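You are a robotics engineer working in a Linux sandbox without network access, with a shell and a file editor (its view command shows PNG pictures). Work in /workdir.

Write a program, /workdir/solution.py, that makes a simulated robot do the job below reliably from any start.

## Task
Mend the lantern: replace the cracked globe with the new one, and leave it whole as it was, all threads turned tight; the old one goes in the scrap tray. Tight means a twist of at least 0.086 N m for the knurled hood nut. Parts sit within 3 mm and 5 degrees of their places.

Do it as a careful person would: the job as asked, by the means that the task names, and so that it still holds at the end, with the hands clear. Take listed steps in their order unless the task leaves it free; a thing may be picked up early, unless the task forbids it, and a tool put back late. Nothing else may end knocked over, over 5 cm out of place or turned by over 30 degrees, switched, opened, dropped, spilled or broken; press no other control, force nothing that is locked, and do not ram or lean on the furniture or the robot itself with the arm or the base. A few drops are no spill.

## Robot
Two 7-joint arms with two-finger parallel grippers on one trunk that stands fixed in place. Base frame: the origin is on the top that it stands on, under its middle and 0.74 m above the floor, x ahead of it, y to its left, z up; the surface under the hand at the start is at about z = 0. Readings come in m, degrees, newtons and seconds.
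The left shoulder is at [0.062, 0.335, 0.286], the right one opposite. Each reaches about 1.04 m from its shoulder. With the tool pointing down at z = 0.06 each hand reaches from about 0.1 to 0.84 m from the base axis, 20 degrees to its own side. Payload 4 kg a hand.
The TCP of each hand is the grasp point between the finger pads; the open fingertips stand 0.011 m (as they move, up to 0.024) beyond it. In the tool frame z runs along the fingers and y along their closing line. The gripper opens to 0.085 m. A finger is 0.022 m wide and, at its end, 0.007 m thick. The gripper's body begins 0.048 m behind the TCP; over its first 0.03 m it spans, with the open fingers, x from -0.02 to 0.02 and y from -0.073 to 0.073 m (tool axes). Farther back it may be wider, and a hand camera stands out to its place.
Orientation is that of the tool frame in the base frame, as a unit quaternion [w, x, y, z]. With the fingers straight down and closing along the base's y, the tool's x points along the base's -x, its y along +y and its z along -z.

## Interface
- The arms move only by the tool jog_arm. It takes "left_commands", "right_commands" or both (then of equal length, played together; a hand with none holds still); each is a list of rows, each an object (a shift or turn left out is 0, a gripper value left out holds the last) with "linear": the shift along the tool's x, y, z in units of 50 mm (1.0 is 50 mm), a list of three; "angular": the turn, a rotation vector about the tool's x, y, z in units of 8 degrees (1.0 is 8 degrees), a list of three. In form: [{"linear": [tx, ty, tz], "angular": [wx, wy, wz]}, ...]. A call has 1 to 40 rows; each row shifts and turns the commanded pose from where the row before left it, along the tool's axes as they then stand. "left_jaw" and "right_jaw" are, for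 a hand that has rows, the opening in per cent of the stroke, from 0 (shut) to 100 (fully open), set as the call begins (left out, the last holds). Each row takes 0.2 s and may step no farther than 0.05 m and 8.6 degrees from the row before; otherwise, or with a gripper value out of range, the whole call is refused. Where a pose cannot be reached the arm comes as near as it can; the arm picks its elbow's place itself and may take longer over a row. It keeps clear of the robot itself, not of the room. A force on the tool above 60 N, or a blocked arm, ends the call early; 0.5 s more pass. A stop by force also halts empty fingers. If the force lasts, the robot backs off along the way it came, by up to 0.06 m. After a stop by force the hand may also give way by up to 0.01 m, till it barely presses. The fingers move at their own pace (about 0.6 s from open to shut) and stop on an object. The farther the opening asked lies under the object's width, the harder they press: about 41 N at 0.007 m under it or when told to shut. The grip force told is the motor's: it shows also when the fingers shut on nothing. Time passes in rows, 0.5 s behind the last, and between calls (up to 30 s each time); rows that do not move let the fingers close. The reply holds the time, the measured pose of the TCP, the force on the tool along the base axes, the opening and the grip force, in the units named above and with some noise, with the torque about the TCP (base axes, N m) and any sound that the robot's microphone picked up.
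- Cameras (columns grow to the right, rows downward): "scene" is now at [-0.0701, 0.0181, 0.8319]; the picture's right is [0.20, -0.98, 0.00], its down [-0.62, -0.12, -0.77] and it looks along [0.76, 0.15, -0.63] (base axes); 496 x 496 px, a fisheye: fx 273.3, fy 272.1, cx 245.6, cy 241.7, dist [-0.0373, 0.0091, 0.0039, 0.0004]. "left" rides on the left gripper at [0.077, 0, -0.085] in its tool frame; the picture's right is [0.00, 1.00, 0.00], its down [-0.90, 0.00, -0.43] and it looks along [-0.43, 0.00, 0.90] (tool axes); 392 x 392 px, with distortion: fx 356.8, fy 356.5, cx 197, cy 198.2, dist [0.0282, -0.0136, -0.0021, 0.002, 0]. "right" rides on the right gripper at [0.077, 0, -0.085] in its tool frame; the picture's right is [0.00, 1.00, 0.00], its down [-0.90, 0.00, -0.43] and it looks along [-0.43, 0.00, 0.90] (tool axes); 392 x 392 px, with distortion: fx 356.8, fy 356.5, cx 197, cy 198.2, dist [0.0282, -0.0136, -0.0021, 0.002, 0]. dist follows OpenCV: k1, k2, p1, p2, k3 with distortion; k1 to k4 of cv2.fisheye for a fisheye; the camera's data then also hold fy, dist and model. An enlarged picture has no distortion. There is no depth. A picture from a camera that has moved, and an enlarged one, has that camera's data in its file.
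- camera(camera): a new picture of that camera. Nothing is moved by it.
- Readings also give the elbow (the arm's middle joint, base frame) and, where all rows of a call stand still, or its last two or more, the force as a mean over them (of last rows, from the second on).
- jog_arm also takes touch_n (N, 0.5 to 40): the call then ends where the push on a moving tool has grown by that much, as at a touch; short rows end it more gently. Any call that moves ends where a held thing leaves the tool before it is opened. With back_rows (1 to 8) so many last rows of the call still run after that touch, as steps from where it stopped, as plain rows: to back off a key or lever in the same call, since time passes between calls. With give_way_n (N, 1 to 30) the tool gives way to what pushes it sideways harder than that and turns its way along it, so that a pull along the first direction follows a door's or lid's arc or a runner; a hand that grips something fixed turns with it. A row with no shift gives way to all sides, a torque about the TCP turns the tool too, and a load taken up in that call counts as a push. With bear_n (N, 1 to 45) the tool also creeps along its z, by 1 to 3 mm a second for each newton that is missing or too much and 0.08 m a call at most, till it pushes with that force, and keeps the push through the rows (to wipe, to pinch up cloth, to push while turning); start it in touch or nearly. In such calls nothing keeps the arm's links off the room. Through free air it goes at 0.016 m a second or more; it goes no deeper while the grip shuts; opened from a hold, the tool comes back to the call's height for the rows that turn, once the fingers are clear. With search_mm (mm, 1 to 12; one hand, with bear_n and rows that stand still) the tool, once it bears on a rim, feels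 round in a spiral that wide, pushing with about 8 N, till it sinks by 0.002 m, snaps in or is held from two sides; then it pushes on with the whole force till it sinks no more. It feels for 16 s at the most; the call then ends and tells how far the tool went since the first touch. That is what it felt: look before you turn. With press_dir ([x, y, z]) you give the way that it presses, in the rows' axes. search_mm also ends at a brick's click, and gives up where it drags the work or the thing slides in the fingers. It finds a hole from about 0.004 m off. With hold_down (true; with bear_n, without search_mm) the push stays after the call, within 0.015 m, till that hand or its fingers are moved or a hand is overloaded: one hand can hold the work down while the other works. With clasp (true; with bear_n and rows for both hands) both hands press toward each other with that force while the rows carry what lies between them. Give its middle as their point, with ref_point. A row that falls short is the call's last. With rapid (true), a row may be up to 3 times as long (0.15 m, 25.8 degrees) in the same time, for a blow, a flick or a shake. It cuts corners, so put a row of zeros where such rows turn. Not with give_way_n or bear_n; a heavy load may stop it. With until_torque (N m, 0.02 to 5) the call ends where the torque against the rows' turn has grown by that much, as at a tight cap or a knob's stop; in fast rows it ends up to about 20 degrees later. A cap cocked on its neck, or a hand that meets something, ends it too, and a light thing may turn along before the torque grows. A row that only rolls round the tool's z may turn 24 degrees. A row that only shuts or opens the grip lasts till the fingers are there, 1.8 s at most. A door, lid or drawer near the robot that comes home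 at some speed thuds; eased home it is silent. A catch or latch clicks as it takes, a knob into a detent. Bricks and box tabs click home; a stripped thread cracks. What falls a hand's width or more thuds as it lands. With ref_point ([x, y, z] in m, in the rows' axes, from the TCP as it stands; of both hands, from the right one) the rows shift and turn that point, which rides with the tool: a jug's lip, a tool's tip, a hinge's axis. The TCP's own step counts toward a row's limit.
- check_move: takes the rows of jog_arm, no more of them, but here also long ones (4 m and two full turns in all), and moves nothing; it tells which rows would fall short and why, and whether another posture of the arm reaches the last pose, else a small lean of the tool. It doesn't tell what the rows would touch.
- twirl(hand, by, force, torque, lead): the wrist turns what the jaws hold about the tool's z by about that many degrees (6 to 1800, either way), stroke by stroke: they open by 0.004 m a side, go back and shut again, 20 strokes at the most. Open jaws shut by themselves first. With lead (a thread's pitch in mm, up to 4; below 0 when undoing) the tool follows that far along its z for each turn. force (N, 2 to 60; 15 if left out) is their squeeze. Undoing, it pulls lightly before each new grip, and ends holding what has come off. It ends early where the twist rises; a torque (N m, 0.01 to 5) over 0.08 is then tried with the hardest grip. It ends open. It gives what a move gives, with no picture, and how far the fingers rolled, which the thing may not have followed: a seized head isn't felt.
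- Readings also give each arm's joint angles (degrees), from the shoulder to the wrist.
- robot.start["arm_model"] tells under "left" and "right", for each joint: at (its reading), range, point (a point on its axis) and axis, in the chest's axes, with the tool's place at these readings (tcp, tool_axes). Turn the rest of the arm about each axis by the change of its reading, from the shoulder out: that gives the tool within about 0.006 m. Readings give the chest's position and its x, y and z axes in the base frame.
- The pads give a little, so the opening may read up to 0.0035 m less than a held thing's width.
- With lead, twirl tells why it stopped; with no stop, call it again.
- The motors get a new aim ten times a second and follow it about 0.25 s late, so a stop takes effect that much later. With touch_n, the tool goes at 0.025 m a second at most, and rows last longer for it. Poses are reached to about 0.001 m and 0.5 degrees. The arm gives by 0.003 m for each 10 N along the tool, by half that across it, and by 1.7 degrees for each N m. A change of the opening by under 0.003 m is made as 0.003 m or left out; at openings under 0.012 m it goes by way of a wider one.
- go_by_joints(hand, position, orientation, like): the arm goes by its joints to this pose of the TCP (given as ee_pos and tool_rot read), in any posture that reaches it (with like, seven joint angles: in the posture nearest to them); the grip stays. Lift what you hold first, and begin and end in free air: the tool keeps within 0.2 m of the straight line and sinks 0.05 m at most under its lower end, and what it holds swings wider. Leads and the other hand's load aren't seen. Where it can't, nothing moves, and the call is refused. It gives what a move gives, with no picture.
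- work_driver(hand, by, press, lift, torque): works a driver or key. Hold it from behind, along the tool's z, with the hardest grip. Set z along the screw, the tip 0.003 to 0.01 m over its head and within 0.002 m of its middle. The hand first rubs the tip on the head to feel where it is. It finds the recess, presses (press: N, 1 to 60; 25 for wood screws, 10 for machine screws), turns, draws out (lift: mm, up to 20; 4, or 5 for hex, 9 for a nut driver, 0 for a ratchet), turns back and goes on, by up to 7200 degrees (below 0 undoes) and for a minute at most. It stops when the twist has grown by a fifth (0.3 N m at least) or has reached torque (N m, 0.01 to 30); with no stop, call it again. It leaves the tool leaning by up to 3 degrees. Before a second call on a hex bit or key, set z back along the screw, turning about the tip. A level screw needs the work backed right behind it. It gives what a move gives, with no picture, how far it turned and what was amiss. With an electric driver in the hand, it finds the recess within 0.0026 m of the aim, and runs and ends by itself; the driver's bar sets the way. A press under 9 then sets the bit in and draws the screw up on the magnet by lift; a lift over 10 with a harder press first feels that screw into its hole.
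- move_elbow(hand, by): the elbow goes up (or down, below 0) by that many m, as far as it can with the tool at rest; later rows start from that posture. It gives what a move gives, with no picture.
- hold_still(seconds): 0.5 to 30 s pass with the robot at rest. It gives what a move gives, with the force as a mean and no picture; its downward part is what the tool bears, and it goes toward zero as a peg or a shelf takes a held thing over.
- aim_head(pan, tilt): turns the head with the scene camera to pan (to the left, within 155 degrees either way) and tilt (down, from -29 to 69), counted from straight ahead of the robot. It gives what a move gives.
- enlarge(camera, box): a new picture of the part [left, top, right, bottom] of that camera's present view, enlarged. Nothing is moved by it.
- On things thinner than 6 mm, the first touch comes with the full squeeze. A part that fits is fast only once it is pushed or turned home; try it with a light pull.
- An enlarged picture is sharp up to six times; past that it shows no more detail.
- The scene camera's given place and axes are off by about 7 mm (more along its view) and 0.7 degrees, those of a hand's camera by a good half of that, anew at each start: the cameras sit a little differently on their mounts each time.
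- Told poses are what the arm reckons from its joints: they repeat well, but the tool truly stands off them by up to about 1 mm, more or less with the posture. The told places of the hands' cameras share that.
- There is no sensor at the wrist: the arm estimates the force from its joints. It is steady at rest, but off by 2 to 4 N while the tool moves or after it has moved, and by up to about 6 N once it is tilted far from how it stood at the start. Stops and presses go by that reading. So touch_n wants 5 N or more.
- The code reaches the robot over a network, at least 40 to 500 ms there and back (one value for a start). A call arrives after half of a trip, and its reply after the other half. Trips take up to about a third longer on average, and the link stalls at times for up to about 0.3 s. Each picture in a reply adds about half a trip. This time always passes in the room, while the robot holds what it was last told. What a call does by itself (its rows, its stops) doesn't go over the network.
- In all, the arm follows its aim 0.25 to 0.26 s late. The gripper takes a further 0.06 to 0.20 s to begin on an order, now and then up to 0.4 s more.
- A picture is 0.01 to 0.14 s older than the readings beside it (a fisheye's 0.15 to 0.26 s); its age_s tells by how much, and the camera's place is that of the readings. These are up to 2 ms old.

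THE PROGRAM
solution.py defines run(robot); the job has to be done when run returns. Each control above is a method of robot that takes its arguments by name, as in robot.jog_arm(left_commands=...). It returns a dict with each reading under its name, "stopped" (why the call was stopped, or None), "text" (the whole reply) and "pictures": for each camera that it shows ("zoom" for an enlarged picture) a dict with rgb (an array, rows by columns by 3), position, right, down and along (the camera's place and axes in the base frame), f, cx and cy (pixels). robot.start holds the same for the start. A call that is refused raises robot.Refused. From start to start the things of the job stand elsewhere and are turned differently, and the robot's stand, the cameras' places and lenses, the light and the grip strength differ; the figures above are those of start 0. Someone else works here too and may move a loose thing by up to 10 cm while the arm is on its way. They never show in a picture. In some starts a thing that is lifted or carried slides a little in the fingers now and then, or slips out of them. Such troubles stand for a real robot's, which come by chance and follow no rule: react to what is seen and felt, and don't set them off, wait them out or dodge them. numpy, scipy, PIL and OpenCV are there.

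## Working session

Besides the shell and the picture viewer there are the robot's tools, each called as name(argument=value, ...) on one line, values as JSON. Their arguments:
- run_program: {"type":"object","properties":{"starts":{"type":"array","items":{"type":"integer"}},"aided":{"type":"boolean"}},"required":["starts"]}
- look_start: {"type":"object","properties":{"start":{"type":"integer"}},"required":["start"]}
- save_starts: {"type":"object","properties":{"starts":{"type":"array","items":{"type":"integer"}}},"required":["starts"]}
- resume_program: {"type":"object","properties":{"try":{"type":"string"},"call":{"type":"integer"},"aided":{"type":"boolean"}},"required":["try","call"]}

Start 0 reads:
time: 0.0
left_ee_pos: [0.3343, 0.1711, 0.3941]
left_tool_rot: [-0.001, 0.002, 1.0, 0.0]
left_ft_force: [0.0, 0.0, 0.0]
left_ft_torque: [-0.01, 0.0, -0.01]
left_finger_gap: 0.0852
left_grip_force: 0.1
left_joint angles: [27.0, 0.5, -2.8, 90.0, 0.0, 89.6, 150.3]
left_elbow: [0.0652, 0.3331, 0.707]
right_ee_pos: [0.3456, -0.1484, 0.4303]
right_tool_rot: [0.0, 0.0, 1.0, 0.0]
right_ft_force: [-0.1, -0.1, 0.0]
right_ft_torque: [0.03, -0.01, -0.01]
right_finger_gap: 0.0852
right_grip_force: 0.0
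right_joint angles: [29.3, 3.7, -3.2, 80.1, 0.2, 96.2, 147.6]
right_elbow: [0.0861, -0.3218, 0.7061]
chest position: [0.0001, -0.0001, 0.2858]
chest axes: [[1.0, -0.0004, 0.0], [0.0004, 1.0, 0.0], [0.0, 0.0, 1.0]]
head pan, tilt: [11.4, 39.4]
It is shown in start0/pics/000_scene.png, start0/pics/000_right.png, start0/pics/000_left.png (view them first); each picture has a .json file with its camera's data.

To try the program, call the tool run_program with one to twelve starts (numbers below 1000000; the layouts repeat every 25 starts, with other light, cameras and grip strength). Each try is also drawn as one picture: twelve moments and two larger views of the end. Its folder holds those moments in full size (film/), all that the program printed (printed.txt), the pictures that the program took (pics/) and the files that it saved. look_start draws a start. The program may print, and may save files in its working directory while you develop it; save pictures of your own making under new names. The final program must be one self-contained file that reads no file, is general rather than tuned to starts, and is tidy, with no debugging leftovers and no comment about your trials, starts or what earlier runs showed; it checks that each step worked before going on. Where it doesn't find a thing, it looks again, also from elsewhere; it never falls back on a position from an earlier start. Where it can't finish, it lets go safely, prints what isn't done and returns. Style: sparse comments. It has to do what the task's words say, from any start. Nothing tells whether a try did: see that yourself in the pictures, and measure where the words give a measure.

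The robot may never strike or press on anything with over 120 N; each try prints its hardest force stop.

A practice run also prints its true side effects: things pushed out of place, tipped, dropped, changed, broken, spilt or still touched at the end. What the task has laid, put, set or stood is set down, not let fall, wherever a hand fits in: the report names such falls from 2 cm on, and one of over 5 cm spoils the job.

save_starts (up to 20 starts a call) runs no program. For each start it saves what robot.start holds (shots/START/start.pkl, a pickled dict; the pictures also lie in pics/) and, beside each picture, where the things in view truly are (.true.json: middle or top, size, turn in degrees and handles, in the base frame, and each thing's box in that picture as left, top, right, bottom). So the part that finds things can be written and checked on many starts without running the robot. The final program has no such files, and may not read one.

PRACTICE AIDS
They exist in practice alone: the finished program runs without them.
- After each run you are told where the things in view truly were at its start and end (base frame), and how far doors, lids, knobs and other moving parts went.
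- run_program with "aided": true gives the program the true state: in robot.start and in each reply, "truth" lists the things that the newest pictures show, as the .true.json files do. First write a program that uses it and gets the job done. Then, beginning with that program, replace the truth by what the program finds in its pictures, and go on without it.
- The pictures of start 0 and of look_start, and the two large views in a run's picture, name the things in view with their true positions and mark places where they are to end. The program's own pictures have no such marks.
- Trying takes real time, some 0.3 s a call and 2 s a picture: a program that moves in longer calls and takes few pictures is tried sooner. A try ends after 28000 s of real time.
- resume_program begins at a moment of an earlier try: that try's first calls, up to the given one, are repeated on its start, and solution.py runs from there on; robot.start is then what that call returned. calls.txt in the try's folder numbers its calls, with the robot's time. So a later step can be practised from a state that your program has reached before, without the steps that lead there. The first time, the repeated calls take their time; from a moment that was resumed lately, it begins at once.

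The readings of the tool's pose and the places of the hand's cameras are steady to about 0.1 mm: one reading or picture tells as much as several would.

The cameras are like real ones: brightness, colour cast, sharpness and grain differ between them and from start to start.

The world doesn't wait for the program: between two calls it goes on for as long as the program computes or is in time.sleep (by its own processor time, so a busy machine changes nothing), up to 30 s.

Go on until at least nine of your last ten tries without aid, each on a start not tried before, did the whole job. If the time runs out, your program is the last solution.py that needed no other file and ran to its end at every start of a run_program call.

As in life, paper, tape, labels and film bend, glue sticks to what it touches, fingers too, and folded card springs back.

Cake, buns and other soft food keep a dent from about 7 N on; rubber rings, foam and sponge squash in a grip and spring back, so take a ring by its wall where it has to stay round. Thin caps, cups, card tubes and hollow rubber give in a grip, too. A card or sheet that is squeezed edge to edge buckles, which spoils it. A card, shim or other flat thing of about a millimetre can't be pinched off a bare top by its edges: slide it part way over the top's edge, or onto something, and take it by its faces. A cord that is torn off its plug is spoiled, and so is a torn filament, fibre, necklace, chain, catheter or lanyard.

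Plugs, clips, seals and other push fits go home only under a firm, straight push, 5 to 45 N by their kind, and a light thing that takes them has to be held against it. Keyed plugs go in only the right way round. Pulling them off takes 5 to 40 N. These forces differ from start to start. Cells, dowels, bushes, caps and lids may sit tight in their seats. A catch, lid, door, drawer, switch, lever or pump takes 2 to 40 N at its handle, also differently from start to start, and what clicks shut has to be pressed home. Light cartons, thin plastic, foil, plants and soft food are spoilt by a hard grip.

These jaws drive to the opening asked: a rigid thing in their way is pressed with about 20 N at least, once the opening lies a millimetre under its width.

```bash
cd /workdir; ls -laR . | head -50; cat start0/pics/*.json; nproc; python3 -c "import cv2, scipy, numpy; print(cv2.__version__, scipy.__version__, numpy.__version__)"; pip list 2>/dev/null
```

```text
.:
total 16
drwxr-xr-x  4 agent agent 4096 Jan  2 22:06 .
drwxr-xr-x 22 root  root  4096 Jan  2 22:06 ..
drwxr-xr-x  2 agent agent 4096 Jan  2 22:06 pics
drwxr-xr-x  3 agent agent 4096 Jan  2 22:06 start0

./pics:
total 8
drwxr-xr-x 2 agent agent 4096 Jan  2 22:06 .
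drwxr-xr-x 4 agent agent 4096 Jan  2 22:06 ..

./start0:
total 12
drwxr-xr-x 3 agent agent 4096 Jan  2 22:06 .
drwxr-xr-x 4 agent agent 4096 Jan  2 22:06 ..
drwxr-xr-x 2 agent agent 4096 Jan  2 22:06 pics

./start0/pics:
total 736
drwxr-xr-x 2 agent agent   4096 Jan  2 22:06 .
drwxr-xr-x 3 agent agent   4096 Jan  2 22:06 ..
-rw-r--r-- 1 agent agent    273 Jan  1  1970 000_left.json
-rw-r--r-- 1 agent agent 178558 Jan  1  1970 000_left.png
-rw-r--r-- 1 agent agent    276 Jan  1  1970 000_right.json
-rw-r--r-- 1 agent agent 239365 Jan  1  1970 000_right.png
-rw-r--r-- 1 agent agent    274 Jan  1  1970 000_scene.json
-rw-r--r-- 1 agent agent 309447 Jan  1  1970 000_scene.png
{"position": [0.2579, 0.1717, 0.4789], "right": [0.0028, 1.0, -0.0003], "down": [0.903, -0.0024, 0.4297], "along": [0.4297, -0.0016, -0.903], "f": 356.8, "cx": 197.0, "cy": 198.2, "fy": 356.5, "dist": [0.0282, -0.0136, -0.0021, 0.002, 0], "model": "radial", "age_s": 0.051}{"position": [0.2698, -0.1474, 0.5147], "right": [-0.0005, 1.0, -0.0007], "down": [0.9027, 0.0008, 0.4303], "along": [0.4303, -0.0004, -0.9027], "f": 356.8, "cx": 197.0, "cy": 198.2, "fy": 356.5, "dist": [0.0282, -0.0136, -0.0021, 0.002, 0], "model": "radial", "age_s": 0.039}{"position": [-0.0701, 0.0181, 0.8319], "right": [0.1967, -0.9805, 0.0], "down": [-0.6218, -0.1248, -0.7731], "along": [0.758, 0.1521, -0.6342], "f": 273.3, "cx": 245.6, "cy": 241.7, "fy": 272.1, "dist": [-0.0373, 0.0091, 0.0039, 0.0004], "model": "fisheye", "age_s": 0.227}2
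4.12.0 1.16.1 2.3.5
```

View /workdir/start0/pics/000_scene.png

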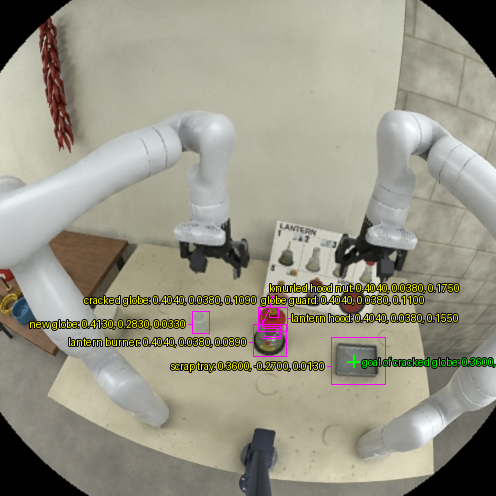

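View /workdir/start0/pics/000_right.png

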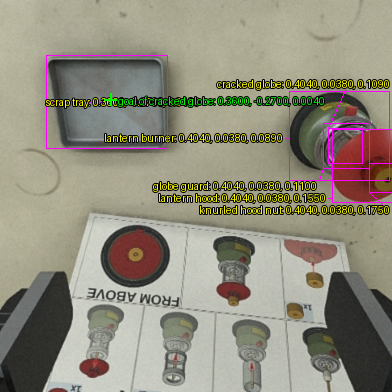

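View /workdir/start0/pics/000_left.png

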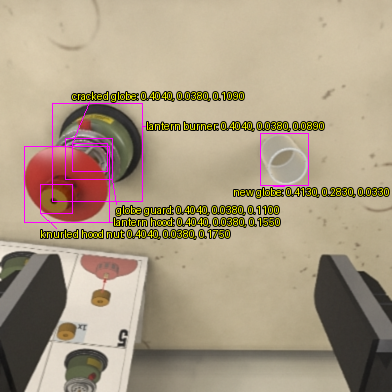

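save_starts(starts=[0,1,2,3,4,5,6,7,8,9,10,11,12,13,14,15,16,17,18,19])

```text
shots/0: start.pkl, pics/000_scene.true.json, pics/000_right.true.json, pics/000_left.true.json
shots/1: start.pkl, pics/000_scene.true.json, pics/000_right.true.json, pics/000_left.true.json
shots/2: start.pkl, pics/000_scene.true.json, pics/000_right.true.json, pics/000_left.true.json
shots/3: start.pkl, pics/000_scene.true.json, pics/000_right.true.json, pics/000_left.true.json
shots/4: start.pkl, pics/000_scene.true.json, pics/000_right.true.json, pics/000_left.true.json
shots/5: start.pkl, pics/000_scene.true.json, pics/000_right.true.json, pics/000_left.true.json
shots/6: start.pkl, pics/000_scene.true.json, pics/000_right.true.json, pics/000_left.true.json
shots/7: start.pkl, pics/000_scene.true.json, pics/000_right.true.json, pics/000_left.true.json
shots/8: start.pkl, pics/000_scene.true.json, pics/000_right.true.json, pics/000_left.true.json
shots/9: start.pkl, pics/000_scene.true.json, pics/000_right.true.json, pics/000_left.true.json
shots/10: start.pkl, pics/000_scene.true.json, pics/000_right.true.json, pics/000_left.true.json
shots/11: start.pkl, pics/000_scene.true.json, pics/000_right.true.json, pics/000_left.true.json
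shots/12: start.pkl, pics/000_scene.true.json, pics/000_right.true.json, pics/000_left.true.json
shots/13: start.pkl, pics/000_scene.true.json, pics/000_right.true.json, pics/000_left.true.json
shots/14: start.pkl, pics/000_scene.true.json, pics/000_right.true.json, pics/000_left.true.json
shots/15: start.pkl, pics/000_scene.true.json, pics/000_right.true.json, pics/000_left.true.json
shots/16: start.pkl, pics/000_scene.true.json, pics/000_right.true.json, pics/000_left.true.json
shots/17: start.pkl, pics/000_scene.true.json, pics/000_right.true.json, pics/000_left.true.json
shots/18: start.pkl, pics/000_scene.true.json, pics/000_right.true.json, pics/000_left.true.json
shots/19: start.pkl, pics/000_scene.true.json, pics/000_right.true.json, pics/000_left.true.json
```

save_starts(starts=[20,21,22,23,24])

```text
shots/20: start.pkl, pics/000_scene.true.json, pics/000_right.true.json, pics/000_left.true.json
shots/21: start.pkl, pics/000_scene.true.json, pics/000_right.true.json, pics/000_left.true.json
shots/22: start.pkl, pics/000_scene.true.json, pics/000_right.true.json, pics/000_left.true.json
shots/23: start.pkl, pics/000_scene.true.json, pics/000_right.true.json, pics/000_left.true.json
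shots/24: start.pkl, pics/000_scene.true.json, pics/000_right.true.json, pics/000_left.true.json
```

```bash
cd /workdir; cat shots/0/pics/000_scene.true.json; echo; python3 -c "
import pickle
s=pickle.load(open('shots/0/start.pkl','rb'))
for k,v in s.items():
    if k=='pictures':
        for c,p in v.items(): print(c,{a:(b.shape if a=='rgb' else b) for a,b in p.items()})
    else: print(k,':',v)
"
```

```text
{"time_s": 0.0, "things": [{"name": "lantern burner", "centre": [0.404, 0.038, 0.089], "size": [0.112, 0.112, 0.177], "yaw": -91.0, "tilt": 0, "foot_top_z": [0.0, 0.177], "box": [253, 324, 286, 356]}, {"name": "new globe", "centre": [0.413, 0.283, 0.033], "size": [0.051, 0.051, 0.065], "yaw": 56.0, "tilt": 0, "foot_top_z": [0.0, 0.065], "box": [192, 311, 209, 333]}, {"name": "globe guard", "centre": [0.404, 0.038, 0.11], "size": [0.061, 0.061, 0.068], "yaw": -91.0, "tilt": 0, "foot_top_z": [0.076, 0.145], "box": [261, 326, 280, 338]}, {"name": "lantern hood", "centre": [0.404, 0.038, 0.155], "size": [0.087, 0.087, 0.027], "yaw": -91.0, "tilt": 0, "foot_top_z": [0.142, 0.169], "box": [258, 307, 287, 331]}, {"name": "knurled hood nut", "centre": [0.404, 0.038, 0.175], "size": [0.027, 0.027, 0.013], "yaw": -91.0, "tilt": 0, "foot_top_z": [0.168, 0.181], "box": [269, 307, 278, 317]}, {"name": "cracked globe", "centre": [0.404, 0.038, 0.109], "size": [0.051, 0.051, 0.065], "yaw": -91.0, "tilt": 0, "foot_top_z": [0.076, 0.141], "box": [263, 328, 279, 336]}, {"name": "scrap tray", "top": [0.36, -0.27, 0.004], "size": [0.136, 0.106], "yaw": -90.0}, {"name": "scrap tray", "centre": [0.36, -0.27, 0.013], "size": [0.15, 0.12, 0.025], "yaw": -90.0, "tilt": 0, "foot_top_z": [0.0, 0.025], "box": [331, 337, 385, 384]}]}
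stopped : None
text : time: 0.0
left_ee_pos: [0.3343, 0.1711, 0.3941]
left_tool_rot: [-0.001, 0.002, 1.0, 0.0]
left_ft_force: [0.0, 0.0, 0.0]
left_ft_torque: [-0.01, 0.0, -0.01]
left_finger_gap: 0.0852
left_grip_force: 0.1
left_joint angles: [27.0, 0.5, -2.8, 90.0, 0.0, 89.6, 150.3]
left_elbow: [0.0652, 0.3331, 0.707]
right_ee_pos: [0.3456, -0.1484, 0.4303]
right_tool_rot: [0.0, 0.0, 1.0, 0.0]
right_ft_force: [-0.1, -0.1, 0.0]
right_ft_torque: [0.03, -0.01, -0.01]
right_finger_gap: 0.0852
right_grip_force: 0.0
right_joint angles: [29.3, 3.7, -3.2, 80.1, 0.2, 96.2, 147.6]
right_elbow: [0.0861, -0.3218, 0.7061]
chest position: [0.0001, -0.0001, 0.2858]
chest axes: [[1.0, -0.0004, 0.0], [0.0004, 1.0, 0.0], [0.0, 0.0, 1.0]]
head pan, tilt: [11.4, 39.4]
time : 0.0
left_ee_pos : [0.3343, 0.1711, 0.3941]
left_tool_rot : [-0.001, 0.002, 1.0, 0.0]
left_ft_force : [0.0, 0.0, 0.0]
left_ft_torque : [-0.01, 0.0, -0.01]
left_finger_gap : 0.0852
left_grip_force : 0.1
left_joint angles : [27.0, 0.5, -2.8, 90.0, 0.0, 89.6, 150.3]
left_elbow : [0.0652, 0.3331, 0.707]
right_ee_pos : [0.3456, -0.1484, 0.4303]
right_tool_rot : [0.0, 0.0, 1.0, 0.0]
right_ft_force : [-0.1, -0.1, 0.0]
right_ft_torque : [0.03, -0.01, -0.01]
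right_finger_gap : 0.0852
right_grip_force : 0.0
right_joint angles : [29.3, 3.7, -3.2, 80.1, 0.2, 96.2, 147.6]
right_elbow : [0.0861, -0.3218, 0.7061]
chest position : [0.0001, -0.0001, 0.2858]
chest axes : [[1.0, -0.0004, 0.0], [0.0004, 1.0, 0.0], [0.0, 0.0, 1.0]]
head pan, tilt : [11.4, 39.4]
scene {'position': array([-0.0701,  0.0181,  0.8319]), 'right': array([ 0.1967, -0.9805,  0.    ]), 'down': array([-0.6218, -0.1248, -0.7731]), 'along': array([ 0.758 ,  0.1521, -0.6342]), 'f': 273.3, 'cx': 245.6, 'cy': 241.7, 'fy': 272.1, 'dist': array([-0.0373,  0.0091,  0.0039,  0.0004]), 'model': 'fisheye', 'age_s': 0.227, 'rgb': (496, 496, 3)}
right {'position': array([ 0.2698, -0.1474,  0.5147]), 'right': array([-5.e-04,  1.e+00, -7.e-04]), 'down': array([9.027e-01, 8.000e-04, 4.303e-01]), 'along': array([ 4.303e-01, -4.000e-04, -9.027e-01]), 'f': 356.8, 'cx': 197.0, 'cy': 198.2, 'fy': 356.5, 'dist': array([ 0.0282, -0.0136, -0.0021,  0.002 ,  0.    ]), 'model': 'radial', 'age_s': 0.039, 'rgb': (392, 392, 3)}
left {'position': array([0.2579, 0.1717, 0.4789]), 'right': array([ 2.8e-03,  1.0e+00, -3.0e-04]), 'down': array([ 0.903 , -0.0024,  0.4297]), 'along': array([ 0.4297, -0.0016, -0.903 ]), 'f': 356.8, 'cx': 197.0, 'cy': 198.2, 'fy': 356.5, 'dist': array([ 0.0282, -0.0136, -0.0021,  0.002 ,  0.    ]), 'model': 'radial', 'age_s': 0.051, 'rgb': (392, 392, 3)}
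arm_model : {'left': {'at': [27.02, 0.47, -2.82, 90.04, 0.0, 89.56, 150.31], 'range': [[-175.0, 175.0], [-126.0, 126.0], [-175.0, 175.0], [2.0, 145.0], [-175.0, 175.0], [-117.0, 117.0], [-175.0, 175.0]], 'point': [[0.06, 0.33, -0.1283], [0.0624, 0.3348, 0.0], [0.0669, 0.3397, 0.2104], [0.0653, 0.3334, 0.4208], [0.2429, 0.2241, 0.4189], [0.3347, 0.1713, 0.418], [0.3344, 0.1712, 0.2505]], 'axis': [[0.0, 0.0, -1.0], [0.4543, 0.8908, 0.0], [0.0074, -0.0038, 1.0], [0.4976, 0.8674, -0.0004], [0.8674, -0.4976, -0.009], [0.4976, 0.8674, -0.0003], [-0.0013, 0.0004, -1.0]], 'slides': [False, False, False, False, False, False, False], 'tcp': [0.3342, 0.1712, 0.1085], 'tool_axes': [[-1.0, 0.0026, 0.0013], [0.0026, 1.0, 0.0004], [-0.0013, 0.0004, -1.0]]}, 'right': {'at': [29.3, 3.65, -3.19, 80.13, 0.19, 96.24, 147.58], 'range': [[-175.0, 175.0], [-126.0, 126.0], [-175.0, 175.0], [2.0, 145.0], [-175.0, 175.0], [-117.0, 117.0], [-175.0, 175.0]], 'point': [[0.06, -0.33, -0.1283], [0.0626, -0.3347, 0.0], [0.0774, -0.3337, 0.21], [0.0857, -0.3218, 0.42], [0.2571, -0.2052, 0.4426], [0.3459, -0.1485, 0.454], [0.3457, -0.1484, 0.2866]], 'axis': [[0.0, 0.0, 1.0], [-0.4894, 0.8721, 0.0], [-0.0555, -0.0312, -0.998], [-0.537, 0.8436, 0.0035], [-0.8388, -0.5335, -0.1084], [-0.5367, 0.8438, 0.0002], [0.0004, 0.0, 1.0]], 'slides': [False, False, False, False, False, False, False], 'tcp': [0.3456, -0.1484, 0.1445], 'tool_axes': [[-1.0, -0.0008, 0.0004], [-0.0008, 1.0, 0.0], [-0.0004, 0.0, -1.0]]}}
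```

```bash
cd /workdir; python3 -c "
import json
for i in range(25):
    t=json.load(open(f'shots/{i}/pics/000_scene.true.json'))
    print(i, type(t))
    if isinstance(t,dict): t=t.get('things',t)
    for x in t: print('   ',x)
" | head -70
```

```text
0 <class 'dict'>
    {'name': 'lantern burner', 'centre': [0.404, 0.038, 0.089], 'size': [0.112, 0.112, 0.177], 'yaw': -91.0, 'tilt': 0, 'foot_top_z': [0.0, 0.177], 'box': [253, 324, 286, 356]}
    {'name': 'new globe', 'centre': [0.413, 0.283, 0.033], 'size': [0.051, 0.051, 0.065], 'yaw': 56.0, 'tilt': 0, 'foot_top_z': [0.0, 0.065], 'box': [192, 311, 209, 333]}
    {'name': 'globe guard', 'centre': [0.404, 0.038, 0.11], 'size': [0.061, 0.061, 0.068], 'yaw': -91.0, 'tilt': 0, 'foot_top_z': [0.076, 0.145], 'box': [261, 326, 280, 338]}
    {'name': 'lantern hood', 'centre': [0.404, 0.038, 0.155], 'size': [0.087, 0.087, 0.027], 'yaw': -91.0, 'tilt': 0, 'foot_top_z': [0.142, 0.169], 'box': [258, 307, 287, 331]}
    {'name': 'knurled hood nut', 'centre': [0.404, 0.038, 0.175], 'size': [0.027, 0.027, 0.013], 'yaw': -91.0, 'tilt': 0, 'foot_top_z': [0.168, 0.181], 'box': [269, 307, 278, 317]}
    {'name': 'cracked globe', 'centre': [0.404, 0.038, 0.109], 'size': [0.051, 0.051, 0.065], 'yaw': -91.0, 'tilt': 0, 'foot_top_z': [0.076, 0.141], 'box': [263, 328, 279, 336]}
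    {'name': 'scrap tray', 'top': [0.36, -0.27, 0.004], 'size': [0.136, 0.106], 'yaw': -90.0}
    {'name': 'scrap tray', 'centre': [0.36, -0.27, 0.013], 'size': [0.15, 0.12, 0.025], 'yaw': -90.0, 'tilt': 0, 'foot_top_z': [0.0, 0.025], 'box': [331, 337, 385, 384]}
1 <class 'dict'>
    {'name': 'lantern burner', 'centre': [0.239, 0.01, 0.089], 'size': [0.112, 0.112, 0.177], 'yaw': -88.0, 'tilt': 0, 'foot_top_z': [0.0, 0.177], 'box': [276, 243, 311, 285]}
    {'name': 'new globe', 'centre': [0.19, 0.368, 0.033], 'size': [0.051, 0.051, 0.065], 'yaw': 32.0, 'tilt': 0, 'foot_top_z': [0.0, 0.065], 'box': [175, 222, 194, 246]}
    {'name': 'globe guard', 'centre': [0.239, 0.01, 0.11], 'size': [0.061, 0.061, 0.068], 'yaw': -88.0, 'tilt': 0, 'foot_top_z': [0.076, 0.145], 'box': [286, 256, 307, 268]}
    {'name': 'lantern hood', 'centre': [0.239, 0.01, 0.155], 'size': [0.087, 0.087, 0.027], 'yaw': -88.0, 'tilt': 0, 'foot_top_z': [0.142, 0.169], 'box': [286, 235, 317, 264]}
    {'name': 'knurled hood nut', 'centre': [0.239, 0.01, 0.175], 'size': [0.027, 0.027, 0.013], 'yaw': -88.0, 'tilt': 0, 'foot_top_z': [0.168, 0.181], 'box': [298, 239, 308, 250]}
    {'name': 'scrap tray', 'top': [0.26, -0.37, 0.004], 'size': [0.136, 0.106], 'yaw': -90.0}
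    {'name': 'lantern leaflet', 'centre': [0.503, -0.171, 0.133], 'size': [0.42, 0.193, 0.265], 'yaw': -95.0, 'tilt': 0, 'foot_top_z': [0.0, 0.265], 'box': [299, 136, 449, 273]}
    {'name': 'scrap tray', 'centre': [0.26, -0.37, 0.013], 'size': [0.15, 0.12, 0.025], 'yaw': -90.0, 'tilt': 0, 'foot_top_z': [0.0, 0.025], 'box': [373, 276, 420, 330]}
    {'name': 'starch caddy lid', 'centre': [0.209, 0.513, 0.094], 'moves': 'turns', 'axis': [0.97, 0.23, 0.0], 'pivot': [0.221, 0.464, 0.092], 'now': -0.0, 'shut_open': [0.0, 105.0], 'box': [138, 190, 167, 216]}
2 <class 'dict'>
    {'name': 'lantern burner', 'centre': [0.417, 0.054, 0.089], 'size': [0.112, 0.112, 0.177], 'yaw': 44.0, 'tilt': 0, 'foot_top_z': [0.0, 0.177], 'box': [209, 218, 240, 251]}
    {'name': 'new globe', 'centre': [0.254, -0.088, 0.033], 'size': [0.051, 0.051, 0.065], 'yaw': -116.0, 'tilt': 0, 'foot_top_z': [0.0, 0.065], 'box': [261, 264, 279, 286]}
    {'name': 'globe guard', 'centre': [0.417, 0.054, 0.11], 'size': [0.061, 0.061, 0.068], 'yaw': 44.0, 'tilt': 0, 'foot_top_z': [0.076, 0.145], 'box': [214, 219, 232, 232]}
    {'name': 'lantern hood', 'centre': [0.417, 0.054, 0.155], 'size': [0.087, 0.087, 0.027], 'yaw': 44.0, 'tilt': 0, 'foot_top_z': [0.142, 0.169], 'box': [207, 201, 235, 223]}
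    {'name': 'knurled hood nut', 'centre': [0.417, 0.054, 0.175], 'size': [0.027, 0.027, 0.013], 'yaw': 44.0, 'tilt': 0, 'foot_top_z': [0.168, 0.181], 'box': [217, 201, 226, 210]}
    {'name': 'cracked globe', 'centre': [0.417, 0.054, 0.109], 'size': [0.051, 0.051, 0.065], 'yaw': 44.0, 'tilt': 0, 'foot_top_z': [0.076, 0.141], 'box': [215, 221, 231, 231]}
    {'name': 'scrap tray', 'top': [0.72, 0.01, 0.004], 'size': [0.136, 0.106], 'yaw': 0.0}
    {'name': 'lantern leaflet', 'centre': [0.563, 0.312, 0.133], 'size': [0.42, 0.193, 0.265], 'yaw': 5.0, 'tilt': 0, 'foot_top_z': [0.0, 0.265], 'box': [112, 120, 188, 257]}
3 <class 'dict'>
    {'name': 'lantern burner', 'centre': [0.469, 0.013, 0.089], 'size': [0.112, 0.112, 0.177], 'yaw': 177.0, 'tilt': 0, 'foot_top_z': [0.0, 0.177], 'box': [266, 223, 297, 256]}
    {'name': 'new globe', 'centre': [0.616, 0.099, 0.033], 'size': [0.051, 0.051, 0.065], 'yaw': -96.0, 'tilt': 0, 'foot_top_z': [0.0, 0.065], 'box': [259, 193, 272, 214]}
    {'name': 'globe guard', 'centre': [0.469, 0.013, 0.11], 'size': [0.061, 0.061, 0.068], 'yaw': 177.0, 'tilt': 0, 'foot_top_z': [0.076, 0.145], 'box': [275, 226, 292, 238]}
    {'name': 'lantern hood', 'centre': [0.469, 0.013, 0.155], 'size': [0.087, 0.087, 0.027], 'yaw': 177.0, 'tilt': 0, 'foot_top_z': [0.142, 0.169], 'box': [272, 208, 298, 229]}
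    {'name': 'knurled hood nut', 'centre': [0.469, 0.013, 0.175], 'size': [0.027, 0.027, 0.013], 'yaw': 177.0, 'tilt': 0, 'foot_top_z': [0.168, 0.181], 'box': [282, 208, 290, 216]}
    {'name': 'cracked globe', 'centre': [0.469, 0.013, 0.109], 'size': [0.051, 0.051, 0.065], 'yaw': 177.0, 'tilt': 0, 'foot_top_z': [0.076, 0.141], 'box': [276, 225, 290, 235]}
    {'name': 'scrap tray', 'top': [0.18, -0.01, 0.004], 'size': [0.136, 0.106], 'yaw': -180.0}
    {'name': 'lantern leaflet', 'centre': [0.573, -0.249, 0.133], 'size': [0.42, 0.193, 0.265], 'yaw': 179.0, 'tilt': 0, 'foot_top_z': [0.0, 0.265], 'box': [320, 153, 394, 288]}
4 <class 'dict'>
    {'name': 'lantern burner', 'centre': [0.308, 0.053, 0.089], 'size': [0.112, 0.112, 0.177], 'yaw': -145.0, 'tilt': 0, 'foot_top_z': [0.0, 0.177], 'box': [202, 243, 236, 288]}
    {'name': 'new globe', 'centre': [0.313, 0.228, 0.033], 'size': [0.051, 0.051, 0.065], 'yaw': 92.0, 'tilt': 0, 'foot_top_z': [0.0, 0.065], 'box': [155, 258, 175, 281]}
    {'name': 'globe guard', 'centre': [0.308, 0.053, 0.11], 'size': [0.061, 0.061, 0.068], 'yaw': -145.0, 'tilt': 0, 'foot_top_z': [0.076, 0.145], 'box': [207, 257, 227, 269]}
    {'name': 'lantern hood', 'centre': [0.308, 0.053, 0.155], 'size': [0.087, 0.087, 0.027], 'yaw': -145.0, 'tilt': 0, 'foot_top_z': [0.141, 0.169], 'box': [199, 236, 230, 263]}
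    {'name': 'knurled hood nut', 'centre': [0.308, 0.053, 0.175], 'size': [0.027, 0.027, 0.013], 'yaw': -145.0, 'tilt': 0, 'foot_top_z': [0.168, 0.181], 'box': [209, 239, 218, 250]}
    {'name': 'cracked globe', 'centre': [0.308, 0.053, 0.109], 'size': [0.051, 0.051, 0.065], 'yaw': -145.0, 'tilt': 0, 'foot_top_z': [0.076, 0.141], 'box': [210, 259, 226, 268]}
    {'name': 'scrap tray', 'top': [0.36, -0.27, 0.004], 'size': [0.136, 0.106], 'yaw': -90.0}
    {'name': 'lantern leaflet', 'centre': [0.593, -0.116, 0.133], 'size': [0.42, 0.193, 0.265], 'yaw': -108.0, 'tilt': 0, 'foot_top_z': [0.0, 0.265], 'box': [201, 132, 333, 231]}
    {'name': 'scrap tray', 'centre': [0.36, -0.27, 0.013], 'size': [0.15, 0.12, 0.025], 'yaw': -90.0, 'tilt': 0, 'foot_top_z': [0.0, 0.025], 'box': [289, 230, 339, 267]}
    {'name': 'starch caddy lid', 'centre': [0.309, 0.613, 0.094], 'moves': 'turns', 'axis': [0.97, 0.23, 0.0], 'pivot': [0.321, 0.564, 0.092], 'now': -0.0, 'shut_open': [0.0, 105.0], 'box': [51, 252, 74, 284]}
5 <class 'dict'>
    {'name': 'lantern burner', 'centre': [0.674, 0.128, 0.089], 'size': [0.112, 0.112, 0.177], 'yaw': -162.0, 'tilt': 0, 'foot_top_z': [0.0, 0.177], 'box': [244, 166, 272, 195]}
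    {'name': 'new globe', 'centre': [0.657, -0.021, 0.033], 'size': [0.051, 0.051, 0.065], 'yaw': -129.0, 'tilt': 0, 'foot_top_z': [0.0, 0.065], 'box': [287, 177, 303, 198]}
    {'name': 'globe guard', 'centre': [0.674, 0.128, 0.11], 'size': [0.061, 0.061, 0.068], 'yaw': -162.0, 'tilt': 0, 'foot_top_z': [0.076, 0.145], 'box': [251, 163, 266, 176]}
    {'name': 'lantern hood', 'centre': [0.674, 0.128, 0.155], 'size': [0.087, 0.087, 0.027], 'yaw': -162.0, 'tilt': 0, 'foot_top_z': [0.142, 0.169], 'box': [247, 150, 270, 165]}
    {'name': 'knurled hood nut', 'centre': [0.674, 0.128, 0.175], 'size': [0.027, 0.027, 0.013], 'yaw': -162.0, 'tilt': 0, 'foot_top_z': [0.168, 0.181]}
    {'name': 'cracked globe', 'centre': [0.674, 0.128, 0.109], 'size': [0.051, 0.051, 0.065], 'yaw': -162.0, 'tilt': 0, 'foot_top_z': [0.076, 0.141], 'box': [252, 165, 265, 174]}
    {'name': 'scrap tray', 'top': [0.18, -0.01, 0.004], 'size': [0.136, 0.106], 'yaw': -180.0}
    {'name': 'lantern leaflet', 'centre': [0.509, -0.25, 0.133], 'size': [0.42, 0.193, 0.265], 'yaw': 177.0, 'tilt': 0, 'foot_top_z': [0.0, 0.265], 'box': [316, 146, 394, 293]}
    {'name': 'scrap tray', 'centre': [0.18, -0.01, 0.013], 'size': [0.15, 0.12, 0.025], 'yaw': -180.0, 'tilt': 0, 'foot_top_z': [0.0, 0.025], 'box': [248, 279, 295, 333]}
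6 <class 'dict'>
    {'name': 'lantern burner', 'centre': [0.302, 0.157, 0.089], 'size': [0.112, 0.112, 0.177], 'yaw': -121.0, 'tilt': 0, 'foot_top_z': [0.0, 0.177], 'box': [169, 253, 204, 299]}
    {'name': 'new globe', 'centre': [0.242, 0.313, 0.033], 'size': [0.051, 0.051, 0.065], 'yaw': 162.0, 'tilt': 0, 'foot_top_z': [0.0, 0.065], 'box': [126, 284, 148, 307]}
    {'name': 'globe guard', 'centre': [0.302, 0.157, 0.11], 'size': [0.061, 0.061, 0.068], 'yaw': -121.0, 'tilt': 0, 'foot_top_z': [0.076, 0.145], 'box': [172, 266, 193, 281]}
    {'name': 'lantern hood', 'centre': [0.302, 0.157, 0.155], 'size': [0.087, 0.087, 0.027], 'yaw': -121.0, 'tilt': 0, 'foot_top_z': [0.142, 0.169], 'box': [163, 247, 193, 274]}
    {'name': 'knurled hood nut', 'centre': [0.302, 0.157, 0.175], 'size': [0.027, 0.027, 0.013], 'yaw': -121.0, 'tilt': 0, 'foot_top_z': [0.168, 0.181], 'box': [171, 249, 181, 260]}
    {'name': 'cracked globe', 'centre': [0.302, 0.157, 0.109], 'size': [0.051, 0.051, 0.065], 'yaw': -121.0, 'tilt': 0, 'foot_top_z': [0.076, 0.141], 'box': [176, 267, 191, 279]}
    {'name': 'scrap tray', 'top': [0.064, -0.163, 0.004], 'size': [0.136, 0.106], 'yaw': -135.0}
    {'name': 'lantern leaflet', 'centre': [0.509, -0.064, 0.133], 'size': [0.42, 0.193, 0.265], 'yaw': -132.0, 'tilt': 0, 'foot_top_z': [0.0, 0.265], 'box': [192, 162, 326, 278]}
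7 <class 'dict'>
    {'name': 'lantern burner', 'centre': [0.558, 0.0, 0.089], 'size': [0.112, 0.112, 0.177], 'yaw': -162.0, 'tilt': 0, 'foot_top_z': [0.0, 0.177], 'box': [334, 159, 368, 195]}
    {'name': 'new globe', 'centre': [0.904, -0.097, 0.033], 'size': [0.051, 0.051, 0.065], 'yaw': 170.0, 'tilt': 0, 'foot_top_z': [0.0, 0.065], 'box': [384, 126, 404, 148]}Traceback (most recent call last):
  File "<string>", line 7, in <module>
    for x in t: print('   ',x)
                ~~~~~^^^^^^^^^
BrokenPipeError: [Errno 32] Broken pipe
```

```bash
cd /workdir; python3 -c "
import json,pickle,numpy as np
from PIL import Image
for i in range(25):
    d={}
    for c in ['scene','left','right']:
        t=json.load(open(f'shots/{i}/pics/000_{c}.true.json'))['things']
        for x in t:
            if 'centre' in x: d[x['name']]=x
    s=pickle.load(open(f'shots/{i}/start.pkl','rb'))
    out=f'{i:2d} '
    for n,x in d.items():
        if n in ('globe guard','lantern hood','knurled hood nut','cracked globe'): continue
        out+=f\"| {n[:12]} {x['centre'][:2]} y{x.get('yaw')} z{x.get('foot_top_z')}\"
    print(out)
    print('     ',s['left_ee_pos'],s['right_ee_pos'],s['head pan, tilt'],s['chest position'], s['left_tool_rot'], s['left_joint angles'])
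ims=[Image.open(f'shots/{i}/pics/000_scene.png') for i in range(25)]
for k in range(3):
    W=Image.new('RGB',(496*3,496*3))
    for j,im in enumerate(ims[k*9:k*9+9]): W.paste(im,((j%3)*496,(j//3)*496))
    W.save(f'/tmp/scenes{k}.png')
"
```

```text
 0 | lantern burn [0.404, 0.038] y-91.0 z[0.0, 0.177]| new globe [0.413, 0.283] y56.0 z[0.0, 0.065]| scrap tray [0.36, -0.27] y-90.0 z[0.0, 0.025]
      [0.3343, 0.1711, 0.3941] [0.3456, -0.1484, 0.4303] [11.4, 39.4] [0.0001, -0.0001, 0.2858] [-0.001, 0.002, 1.0, 0.0] [27.0, 0.5, -2.8, 90.0, 0.0, 89.6, 150.3]
 1 | lantern burn [0.239, 0.01] y-88.0 z[0.0, 0.177]| new globe [0.19, 0.368] y32.0 z[0.0, 0.065]| lantern leaf [0.503, -0.171] y-95.0 z[0.0, 0.265]| scrap tray [0.26, -0.37] y-90.0 z[0.0, 0.025]| starch caddy [0.209, 0.513] yNone zNone
      [0.4085, 0.2118, 0.3502] [0.4287, -0.1658, 0.3594] [24.4, 63.6] [0.0, 0.0001, 0.2859] [0.002, 0.001, 1.0, 0.002] [-6.6, 9.6, -30.3, 89.5, 5.1, 82.2, 156.0]
 2 | lantern burn [0.417, 0.054] y44.0 z[0.0, 0.177]| new globe [0.254, -0.088] y-116.0 z[0.0, 0.065]| lantern leaf [0.563, 0.312] y5.0 z[0.0, 0.265]
      [0.3493, 0.1393, 0.3766] [0.3445, -0.1512, 0.4334] [-1.5, 59.4] [-0.0001, 0.0, 0.2857] [0.0, 0.001, 1.0, 0.0] [10.8, 5.7, -25.0, 88.3, 2.4, 86.6, 144.2]
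 3 | lantern burn [0.469, 0.013] y177.0 z[0.0, 0.177]| new globe [0.616, 0.099] y-96.0 z[0.0, 0.065]| lantern leaf [0.573, -0.249] y179.0 z[0.0, 0.265]
      [0.4201, 0.1868, 0.3562] [0.3586, -0.113, 0.4377] [11.9, 55.6] [0.0, 0.0001, 0.2857] [0.0, 0.0, 1.0, 0.0] [-3.7, 12.7, -32.1, 85.1, 6.7, 84.1, 151.5]
 4 | lantern burn [0.308, 0.053] y-145.0 z[0.0, 0.177]| new globe [0.313, 0.228] y92.0 z[0.0, 0.065]| lantern leaf [0.593, -0.116] y-108.0 z[0.0, 0.265]| scrap tray [0.36, -0.27] y-90.0 z[0.0, 0.025]| starch caddy [0.309, 0.613] yNone zNone
      [0.3828, 0.2548, 0.3495] [0.3613, -0.102, 0.3607] [-4.7, 57.2] [-0.0, 0.0001, 0.2859] [0.0, 0.001, 1.0, 0.0] [-3.5, 3.4, -17.5, 95.3, 1.1, 81.4, 166.0]
 5 | lantern burn [0.674, 0.128] y-162.0 z[0.0, 0.177]| new globe [0.657, -0.021] y-129.0 z[0.0, 0.065]| lantern leaf [0.509, -0.25] y177.0 z[0.0, 0.265]| scrap tray [0.18, -0.01] y-180.0 z[0.0, 0.025]
      [0.3183, 0.2009, 0.4066] [0.3621, -0.102, 0.4026] [12.3, 58.3] [-0.0001, 0.0001, 0.2857] [0.0, 0.0, 1.0, 0.0] [30.5, -3.6, 3.8, 91.7, 0.2, 91.9, 153.3]
 6 | lantern burn [0.302, 0.157] y-121.0 z[0.0, 0.177]| new globe [0.242, 0.313] y162.0 z[0.0, 0.065]| lantern leaf [0.509, -0.064] y-132.0 z[0.0, 0.265]
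      [0.3096, 0.4461, 0.4399] [0.3755, 0.0145, 0.3482] [-3.6, 56.4] [-0.0001, 0.0001, 0.2858] [0.0, 0.0, 1.0, 0.0] [-43.6, -4.6, -16.2, 86.3, -1.3, 98.2, -152.8]
 7 | lantern burn [0.558, 0.0] y-162.0 z[0.0, 0.177]| new globe [0.904, -0.097] y170.0 z[0.0, 0.065]| lantern leaf [0.485, -0.243] y-171.0 z[0.0, 0.265]| scrap tray [0.18, -0.01] y-180.0 z[0.0, 0.025]
      [0.3583, 0.1137, 0.3851] [0.416, -0.1956, 0.3538] [31.8, 68.8] [-0.0, 0.0, 0.2858] [0.0, 0.0, 1.0, 0.0] [17.2, 8.5, -22.1, 83.6, 3.2, 88.5, 140.8]
 8 | lantern burn [0.683, 0.056] y-172.0 z[0.0, 0.177]| new globe [0.876, 0.07] y134.0 z[0.0, 0.065]| lantern leaf [0.504, -0.278] y164.0 z[0.0, 0.265]
      [0.4249, 0.1761, 0.3722] [0.3479, -0.1411, 0.4397] [2.2, 60.2] [0.0002, -0.0, 0.2857] [0.001, 0.0, 1.0, 0.0] [-0.9, 13.5, -31.0, 81.1, 6.9, 87.2, 150.3]
 9 | lantern burn [0.361, 0.134] y-108.0 z[0.0, 0.177]| new globe [0.305, 0.274] y-92.0 z[0.0, 0.065]| lantern leaf [0.599, 0.097] y-104.0 z[0.0, 0.265]| scrap tray [0.36, -0.27] y-90.0 z[0.0, 0.025]
      [0.4407, 0.3185, 0.3694] [0.3679, -0.0779, 0.4079] [26.6, 68.8] [-0.0001, -0.0001, 0.2858] [0.001, 0.001, 1.0, 0.0] [58.7, 19.3, 80.3, 86.6, -19.0, 90.0, -159.0]
10 | lantern burn [0.503, 0.06] y138.0 z[0.0, 0.177]| new globe [0.892, 0.014] y-104.0 z[0.0, 0.065]| lantern leaf [0.526, -0.194] y-174.0 z[0.0, 0.265]
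      [0.3935, 0.2377, 0.3689] [0.3682, -0.08, 0.438] [-5.7, 41.8] [0.0001, 0.0, 0.2861] [0.0, 0.0, 1.0, 0.0] [-2.5, 5.3, -19.8, 89.9, 1.8, 85.1, 162.7]
11 | lantern burn [0.233, 0.302] y-65.0 z[0.0, 0.177]| new globe [0.218, 0.013] y-98.0 z[0.0, 0.065]| lantern leaf [0.581, -0.037] y-86.0 z[0.0, 0.265]| starch caddy [0.259, 0.563] yNone zNone| starch caddy [0.26, 0.56] y-167.0 z[0.0, 0.09]
      [0.3865, 0.4938, 0.3853] [0.3764, 0.0014, 0.3152] [32.8, 67.5] [-0.0001, 0.0, 0.2857] [0.001, 0.0, 1.0, 0.0] [1.6, 7.0, 33.3, 85.6, -3.9, 88.5, -148.4]
12 | lantern burn [0.682, 0.144] y-143.0 z[0.0, 0.177]| new globe [0.928, -0.041] y-84.0 z[0.0, 0.065]| lantern leaf [0.507, -0.27] y178.0 z[0.0, 0.265]
      [0.3273, 0.1856, 0.4] [0.3654, -0.0901, 0.4384] [-21.2, 68.8] [-0.0003, -0.0002, 0.2858] [0.0, 0.0, 1.0, 0.0] [20.7, -1.3, -7.1, 90.7, -0.2, 90.5, 152.1]
13 | lantern burn [0.222, 0.032] y-164.0 z[0.0, 0.177]| new globe [0.262, 0.358] y-108.0 z[0.0, 0.065]| lantern leaf [0.519, -0.091] y-88.0 z[0.0, 0.265]| starch caddy [0.259, 0.563] yNone zNone
      [0.4566, 0.2941, 0.3689] [0.3587, -0.1147, 0.4215] [26.1, 43.5] [0.0001, 0.0002, 0.2858] [0.0, 0.0, 1.0, 0.0] [-37.6, 21.3, -62.9, 80.6, 18.9, 89.3, 156.1]
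14 | lantern burn [0.243, 0.055] y-132.0 z[0.0, 0.177]| new globe [0.259, 0.307] y83.0 z[0.0, 0.065]| lantern leaf [0.557, 0.039] y-104.0 z[0.0, 0.265]| scrap tray [0.31, -0.32] y-90.0 z[0.0, 0.025]| starch caddy [0.259, 0.563] yNone zNone
      [0.4628, 0.2848, 0.3459] [0.3677, -0.0805, 0.3366] [-4.9, 57.9] [0.0001, -0.0001, 0.2858] [0.0, 0.0, 1.0, 0.0] [-33.9, 21.7, -58.8, 83.3, 18.5, 85.3, 155.5]
15 | lantern burn [0.332, 0.287] y-111.0 z[0.0, 0.177]| new globe [0.236, 0.055] y138.0 z[0.0, 0.065]| lantern leaf [0.656, 0.029] y-87.0 z[0.0, 0.265]| starch caddy [0.31, 0.613] yNone zNone
      [0.3175, 0.3325, 0.4298] [0.3728, 0.0527, 0.3448] [0.1, 57.8] [0.0001, -0.0002, 0.2859] [0.0, 0.001, 1.0, 0.0] [75.7, -19.0, 51.6, 92.2, 15.1, 99.6, 156.9]
16 | lantern burn [0.177, 0.166] y-99.0 z[0.0, 0.177]| new globe [0.336, 0.355] y-132.0 z[0.0, 0.065]| starch caddy [0.31, 0.613] yNone zNone| starch caddy [0.31, 0.61] y-167.0 z[0.0, 0.09]| lantern leaf [0.627, -0.126] y-100.0 z[0.0, 0.265]
      [0.3764, 0.5152, 0.418] [0.3758, 0.0175, 0.3951] [-14.7, 51.1] [-0.0, -0.0, 0.2858] [0.0, 0.001, 1.0, -0.001] [0.0, 7.6, 36.7, 79.2, -4.6, 94.7, -143.8]
17 | lantern burn [0.243, 0.06] y-121.0 z[0.0, 0.177]| new globe [0.296, 0.26] y60.0 z[0.0, 0.065]| lantern leaf [0.607, -0.072] y-73.0 z[0.0, 0.265]| scrap tray [0.36, -0.27] y-90.0 z[0.0, 0.025]
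      [0.3711, 0.2713, 0.3994] [0.4538, -0.0745, 0.3561] [0.0, 60.4] [0.0, -0.0001, 0.2859] [0.0, 0.0, 1.0, 0.0] [2.8, 0.5, -7.7, 89.1, 0.1, 90.4, 169.6]
18 | lantern burn [0.29, 0.238] y-69.0 z[0.0, 0.177]| new globe [0.404, 0.361] y171.0 z[0.0, 0.065]| lantern leaf [0.644, -0.103] y-89.0 z[0.0, 0.265]| starch caddy [0.309, 0.613] yNone zNone| scrap tray [0.36, -0.27] y-90.0 z[0.0, 0.025]| starch caddy [0.31, 0.61] y-167.0 z[0.0, 0.09]
      [0.3238, 0.4358, 0.432] [0.3758, 0.0123, 0.3151] [-22.7, 56.3] [-0.0, -0.0001, 0.2858] [-0.002, -0.002, 1.0, -0.001] [-25.9, -3.6, -3.4, 87.0, -0.2, 96.7, -157.7]
19 | lantern burn [0.479, 0.133] y-147.0 z[0.0, 0.177]| new globe [0.804, -0.046] y15.0 z[0.0, 0.065]| lantern leaf [0.373, -0.269] y-174.0 z[0.0, 0.265]| scrap tray [0.23, -0.01] y-180.0 z[0.0, 0.025]
      [0.2988, 0.2283, 0.4319] [0.3616, -0.1065, 0.3532] [13.8, 38.4] [0.0, -0.0002, 0.2859] [0.0, 0.001, 1.0, 0.0] [53.3, -8.7, 24.6, 90.8, 3.7, 97.1, 151.5]
20 | lantern burn [0.521, -0.057] y166.0 z[0.0, 0.177]| new globe [0.478, 0.131] y167.0 z[0.0, 0.065]| lantern leaf [0.512, -0.248] y179.0 z[0.0, 0.265]
      [0.3565, 0.1205, 0.4107] [0.4141, -0.2, 0.3425] [-18.8, 61.6] [0.0, 0.0, 0.2856] [0.0, 0.0, 1.0, 0.0] [33.3, 6.8, -2.0, 80.2, 0.2, 93.0, 144.7]
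21 | lantern burn [0.393, -0.091] y22.0 z[0.0, 0.177]| new globe [0.067, 0.133] y-51.0 z[0.0, 0.065]| lantern leaf [0.422, 0.307] y-5.0 z[0.0, 0.265]
      [0.3523, 0.1323, 0.4236] [0.4048, -0.2172, 0.3893] [-9.7, 56.6] [0.0001, 0.0001, 0.2858] [0.0, 0.0, 1.0, 0.0] [27.5, 5.7, -7.3, 79.2, 0.7, 95.2, 145.3]
22 | lantern burn [0.681, -0.123] y-158.0 z[0.0, 0.177]| new globe [0.858, -0.113] y124.0 z[0.0, 0.065]| lantern leaf [0.338, -0.181] y171.0 z[0.0, 0.265]| scrap tray [0.516, 0.056] y25.0 z[0.0, 0.025]
      [0.3666, 0.083, 0.3846] [0.3921, -0.2409, 0.3624] [25.7, 68.8] [0.0, -0.0001, 0.286] [-0.001, 0.0, 1.0, 0.0] [39.1, 10.9, 0.5, 79.9, -0.1, 89.2, 141.5]
23 | lantern burn [0.38, -0.13] y14.0 z[0.0, 0.177]| new globe [0.182, -0.032] y-34.0 z[0.0, 0.065]| lantern leaf [0.373, 0.182] y-4.0 z[0.0, 0.265]| scrap tray [0.72, 0.01] y0.0 z[0.0, 0.025]
      [0.4482, 0.1034, 0.3148] [0.3127, -0.2081, 0.4043] [-34.8, 43.3] [-0.0, 0.0, 0.2858] [0.0, 0.0, 1.0, 0.0] [10.8, 22.1, -28.9, 80.4, 10.6, 80.2, 140.2]
24 | lantern burn [0.264, 0.073] y-130.0 z[0.0, 0.177]| new globe [0.221, 0.336] y-64.0 z[0.0, 0.065]| lantern leaf [0.566, -0.147] y-86.0 z[0.0, 0.265]| starch caddy [0.26, 0.563] yNone zNone| scrap tray [0.31, -0.32] y-90.0 z[0.0, 0.025]| starch caddy [0.26, 0.56] y-167.0 z[0.0, 0.09]
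      [0.3489, 0.2997, 0.3568] [0.3637, -0.0937, 0.3587] [25.0, 46.7] [0.0002, -0.0001, 0.2857] [0.0, 0.0, 1.0, 0.0] [101.9, -25.3, 66.4, 101.7, 23.0, 89.1, 141.9]
```

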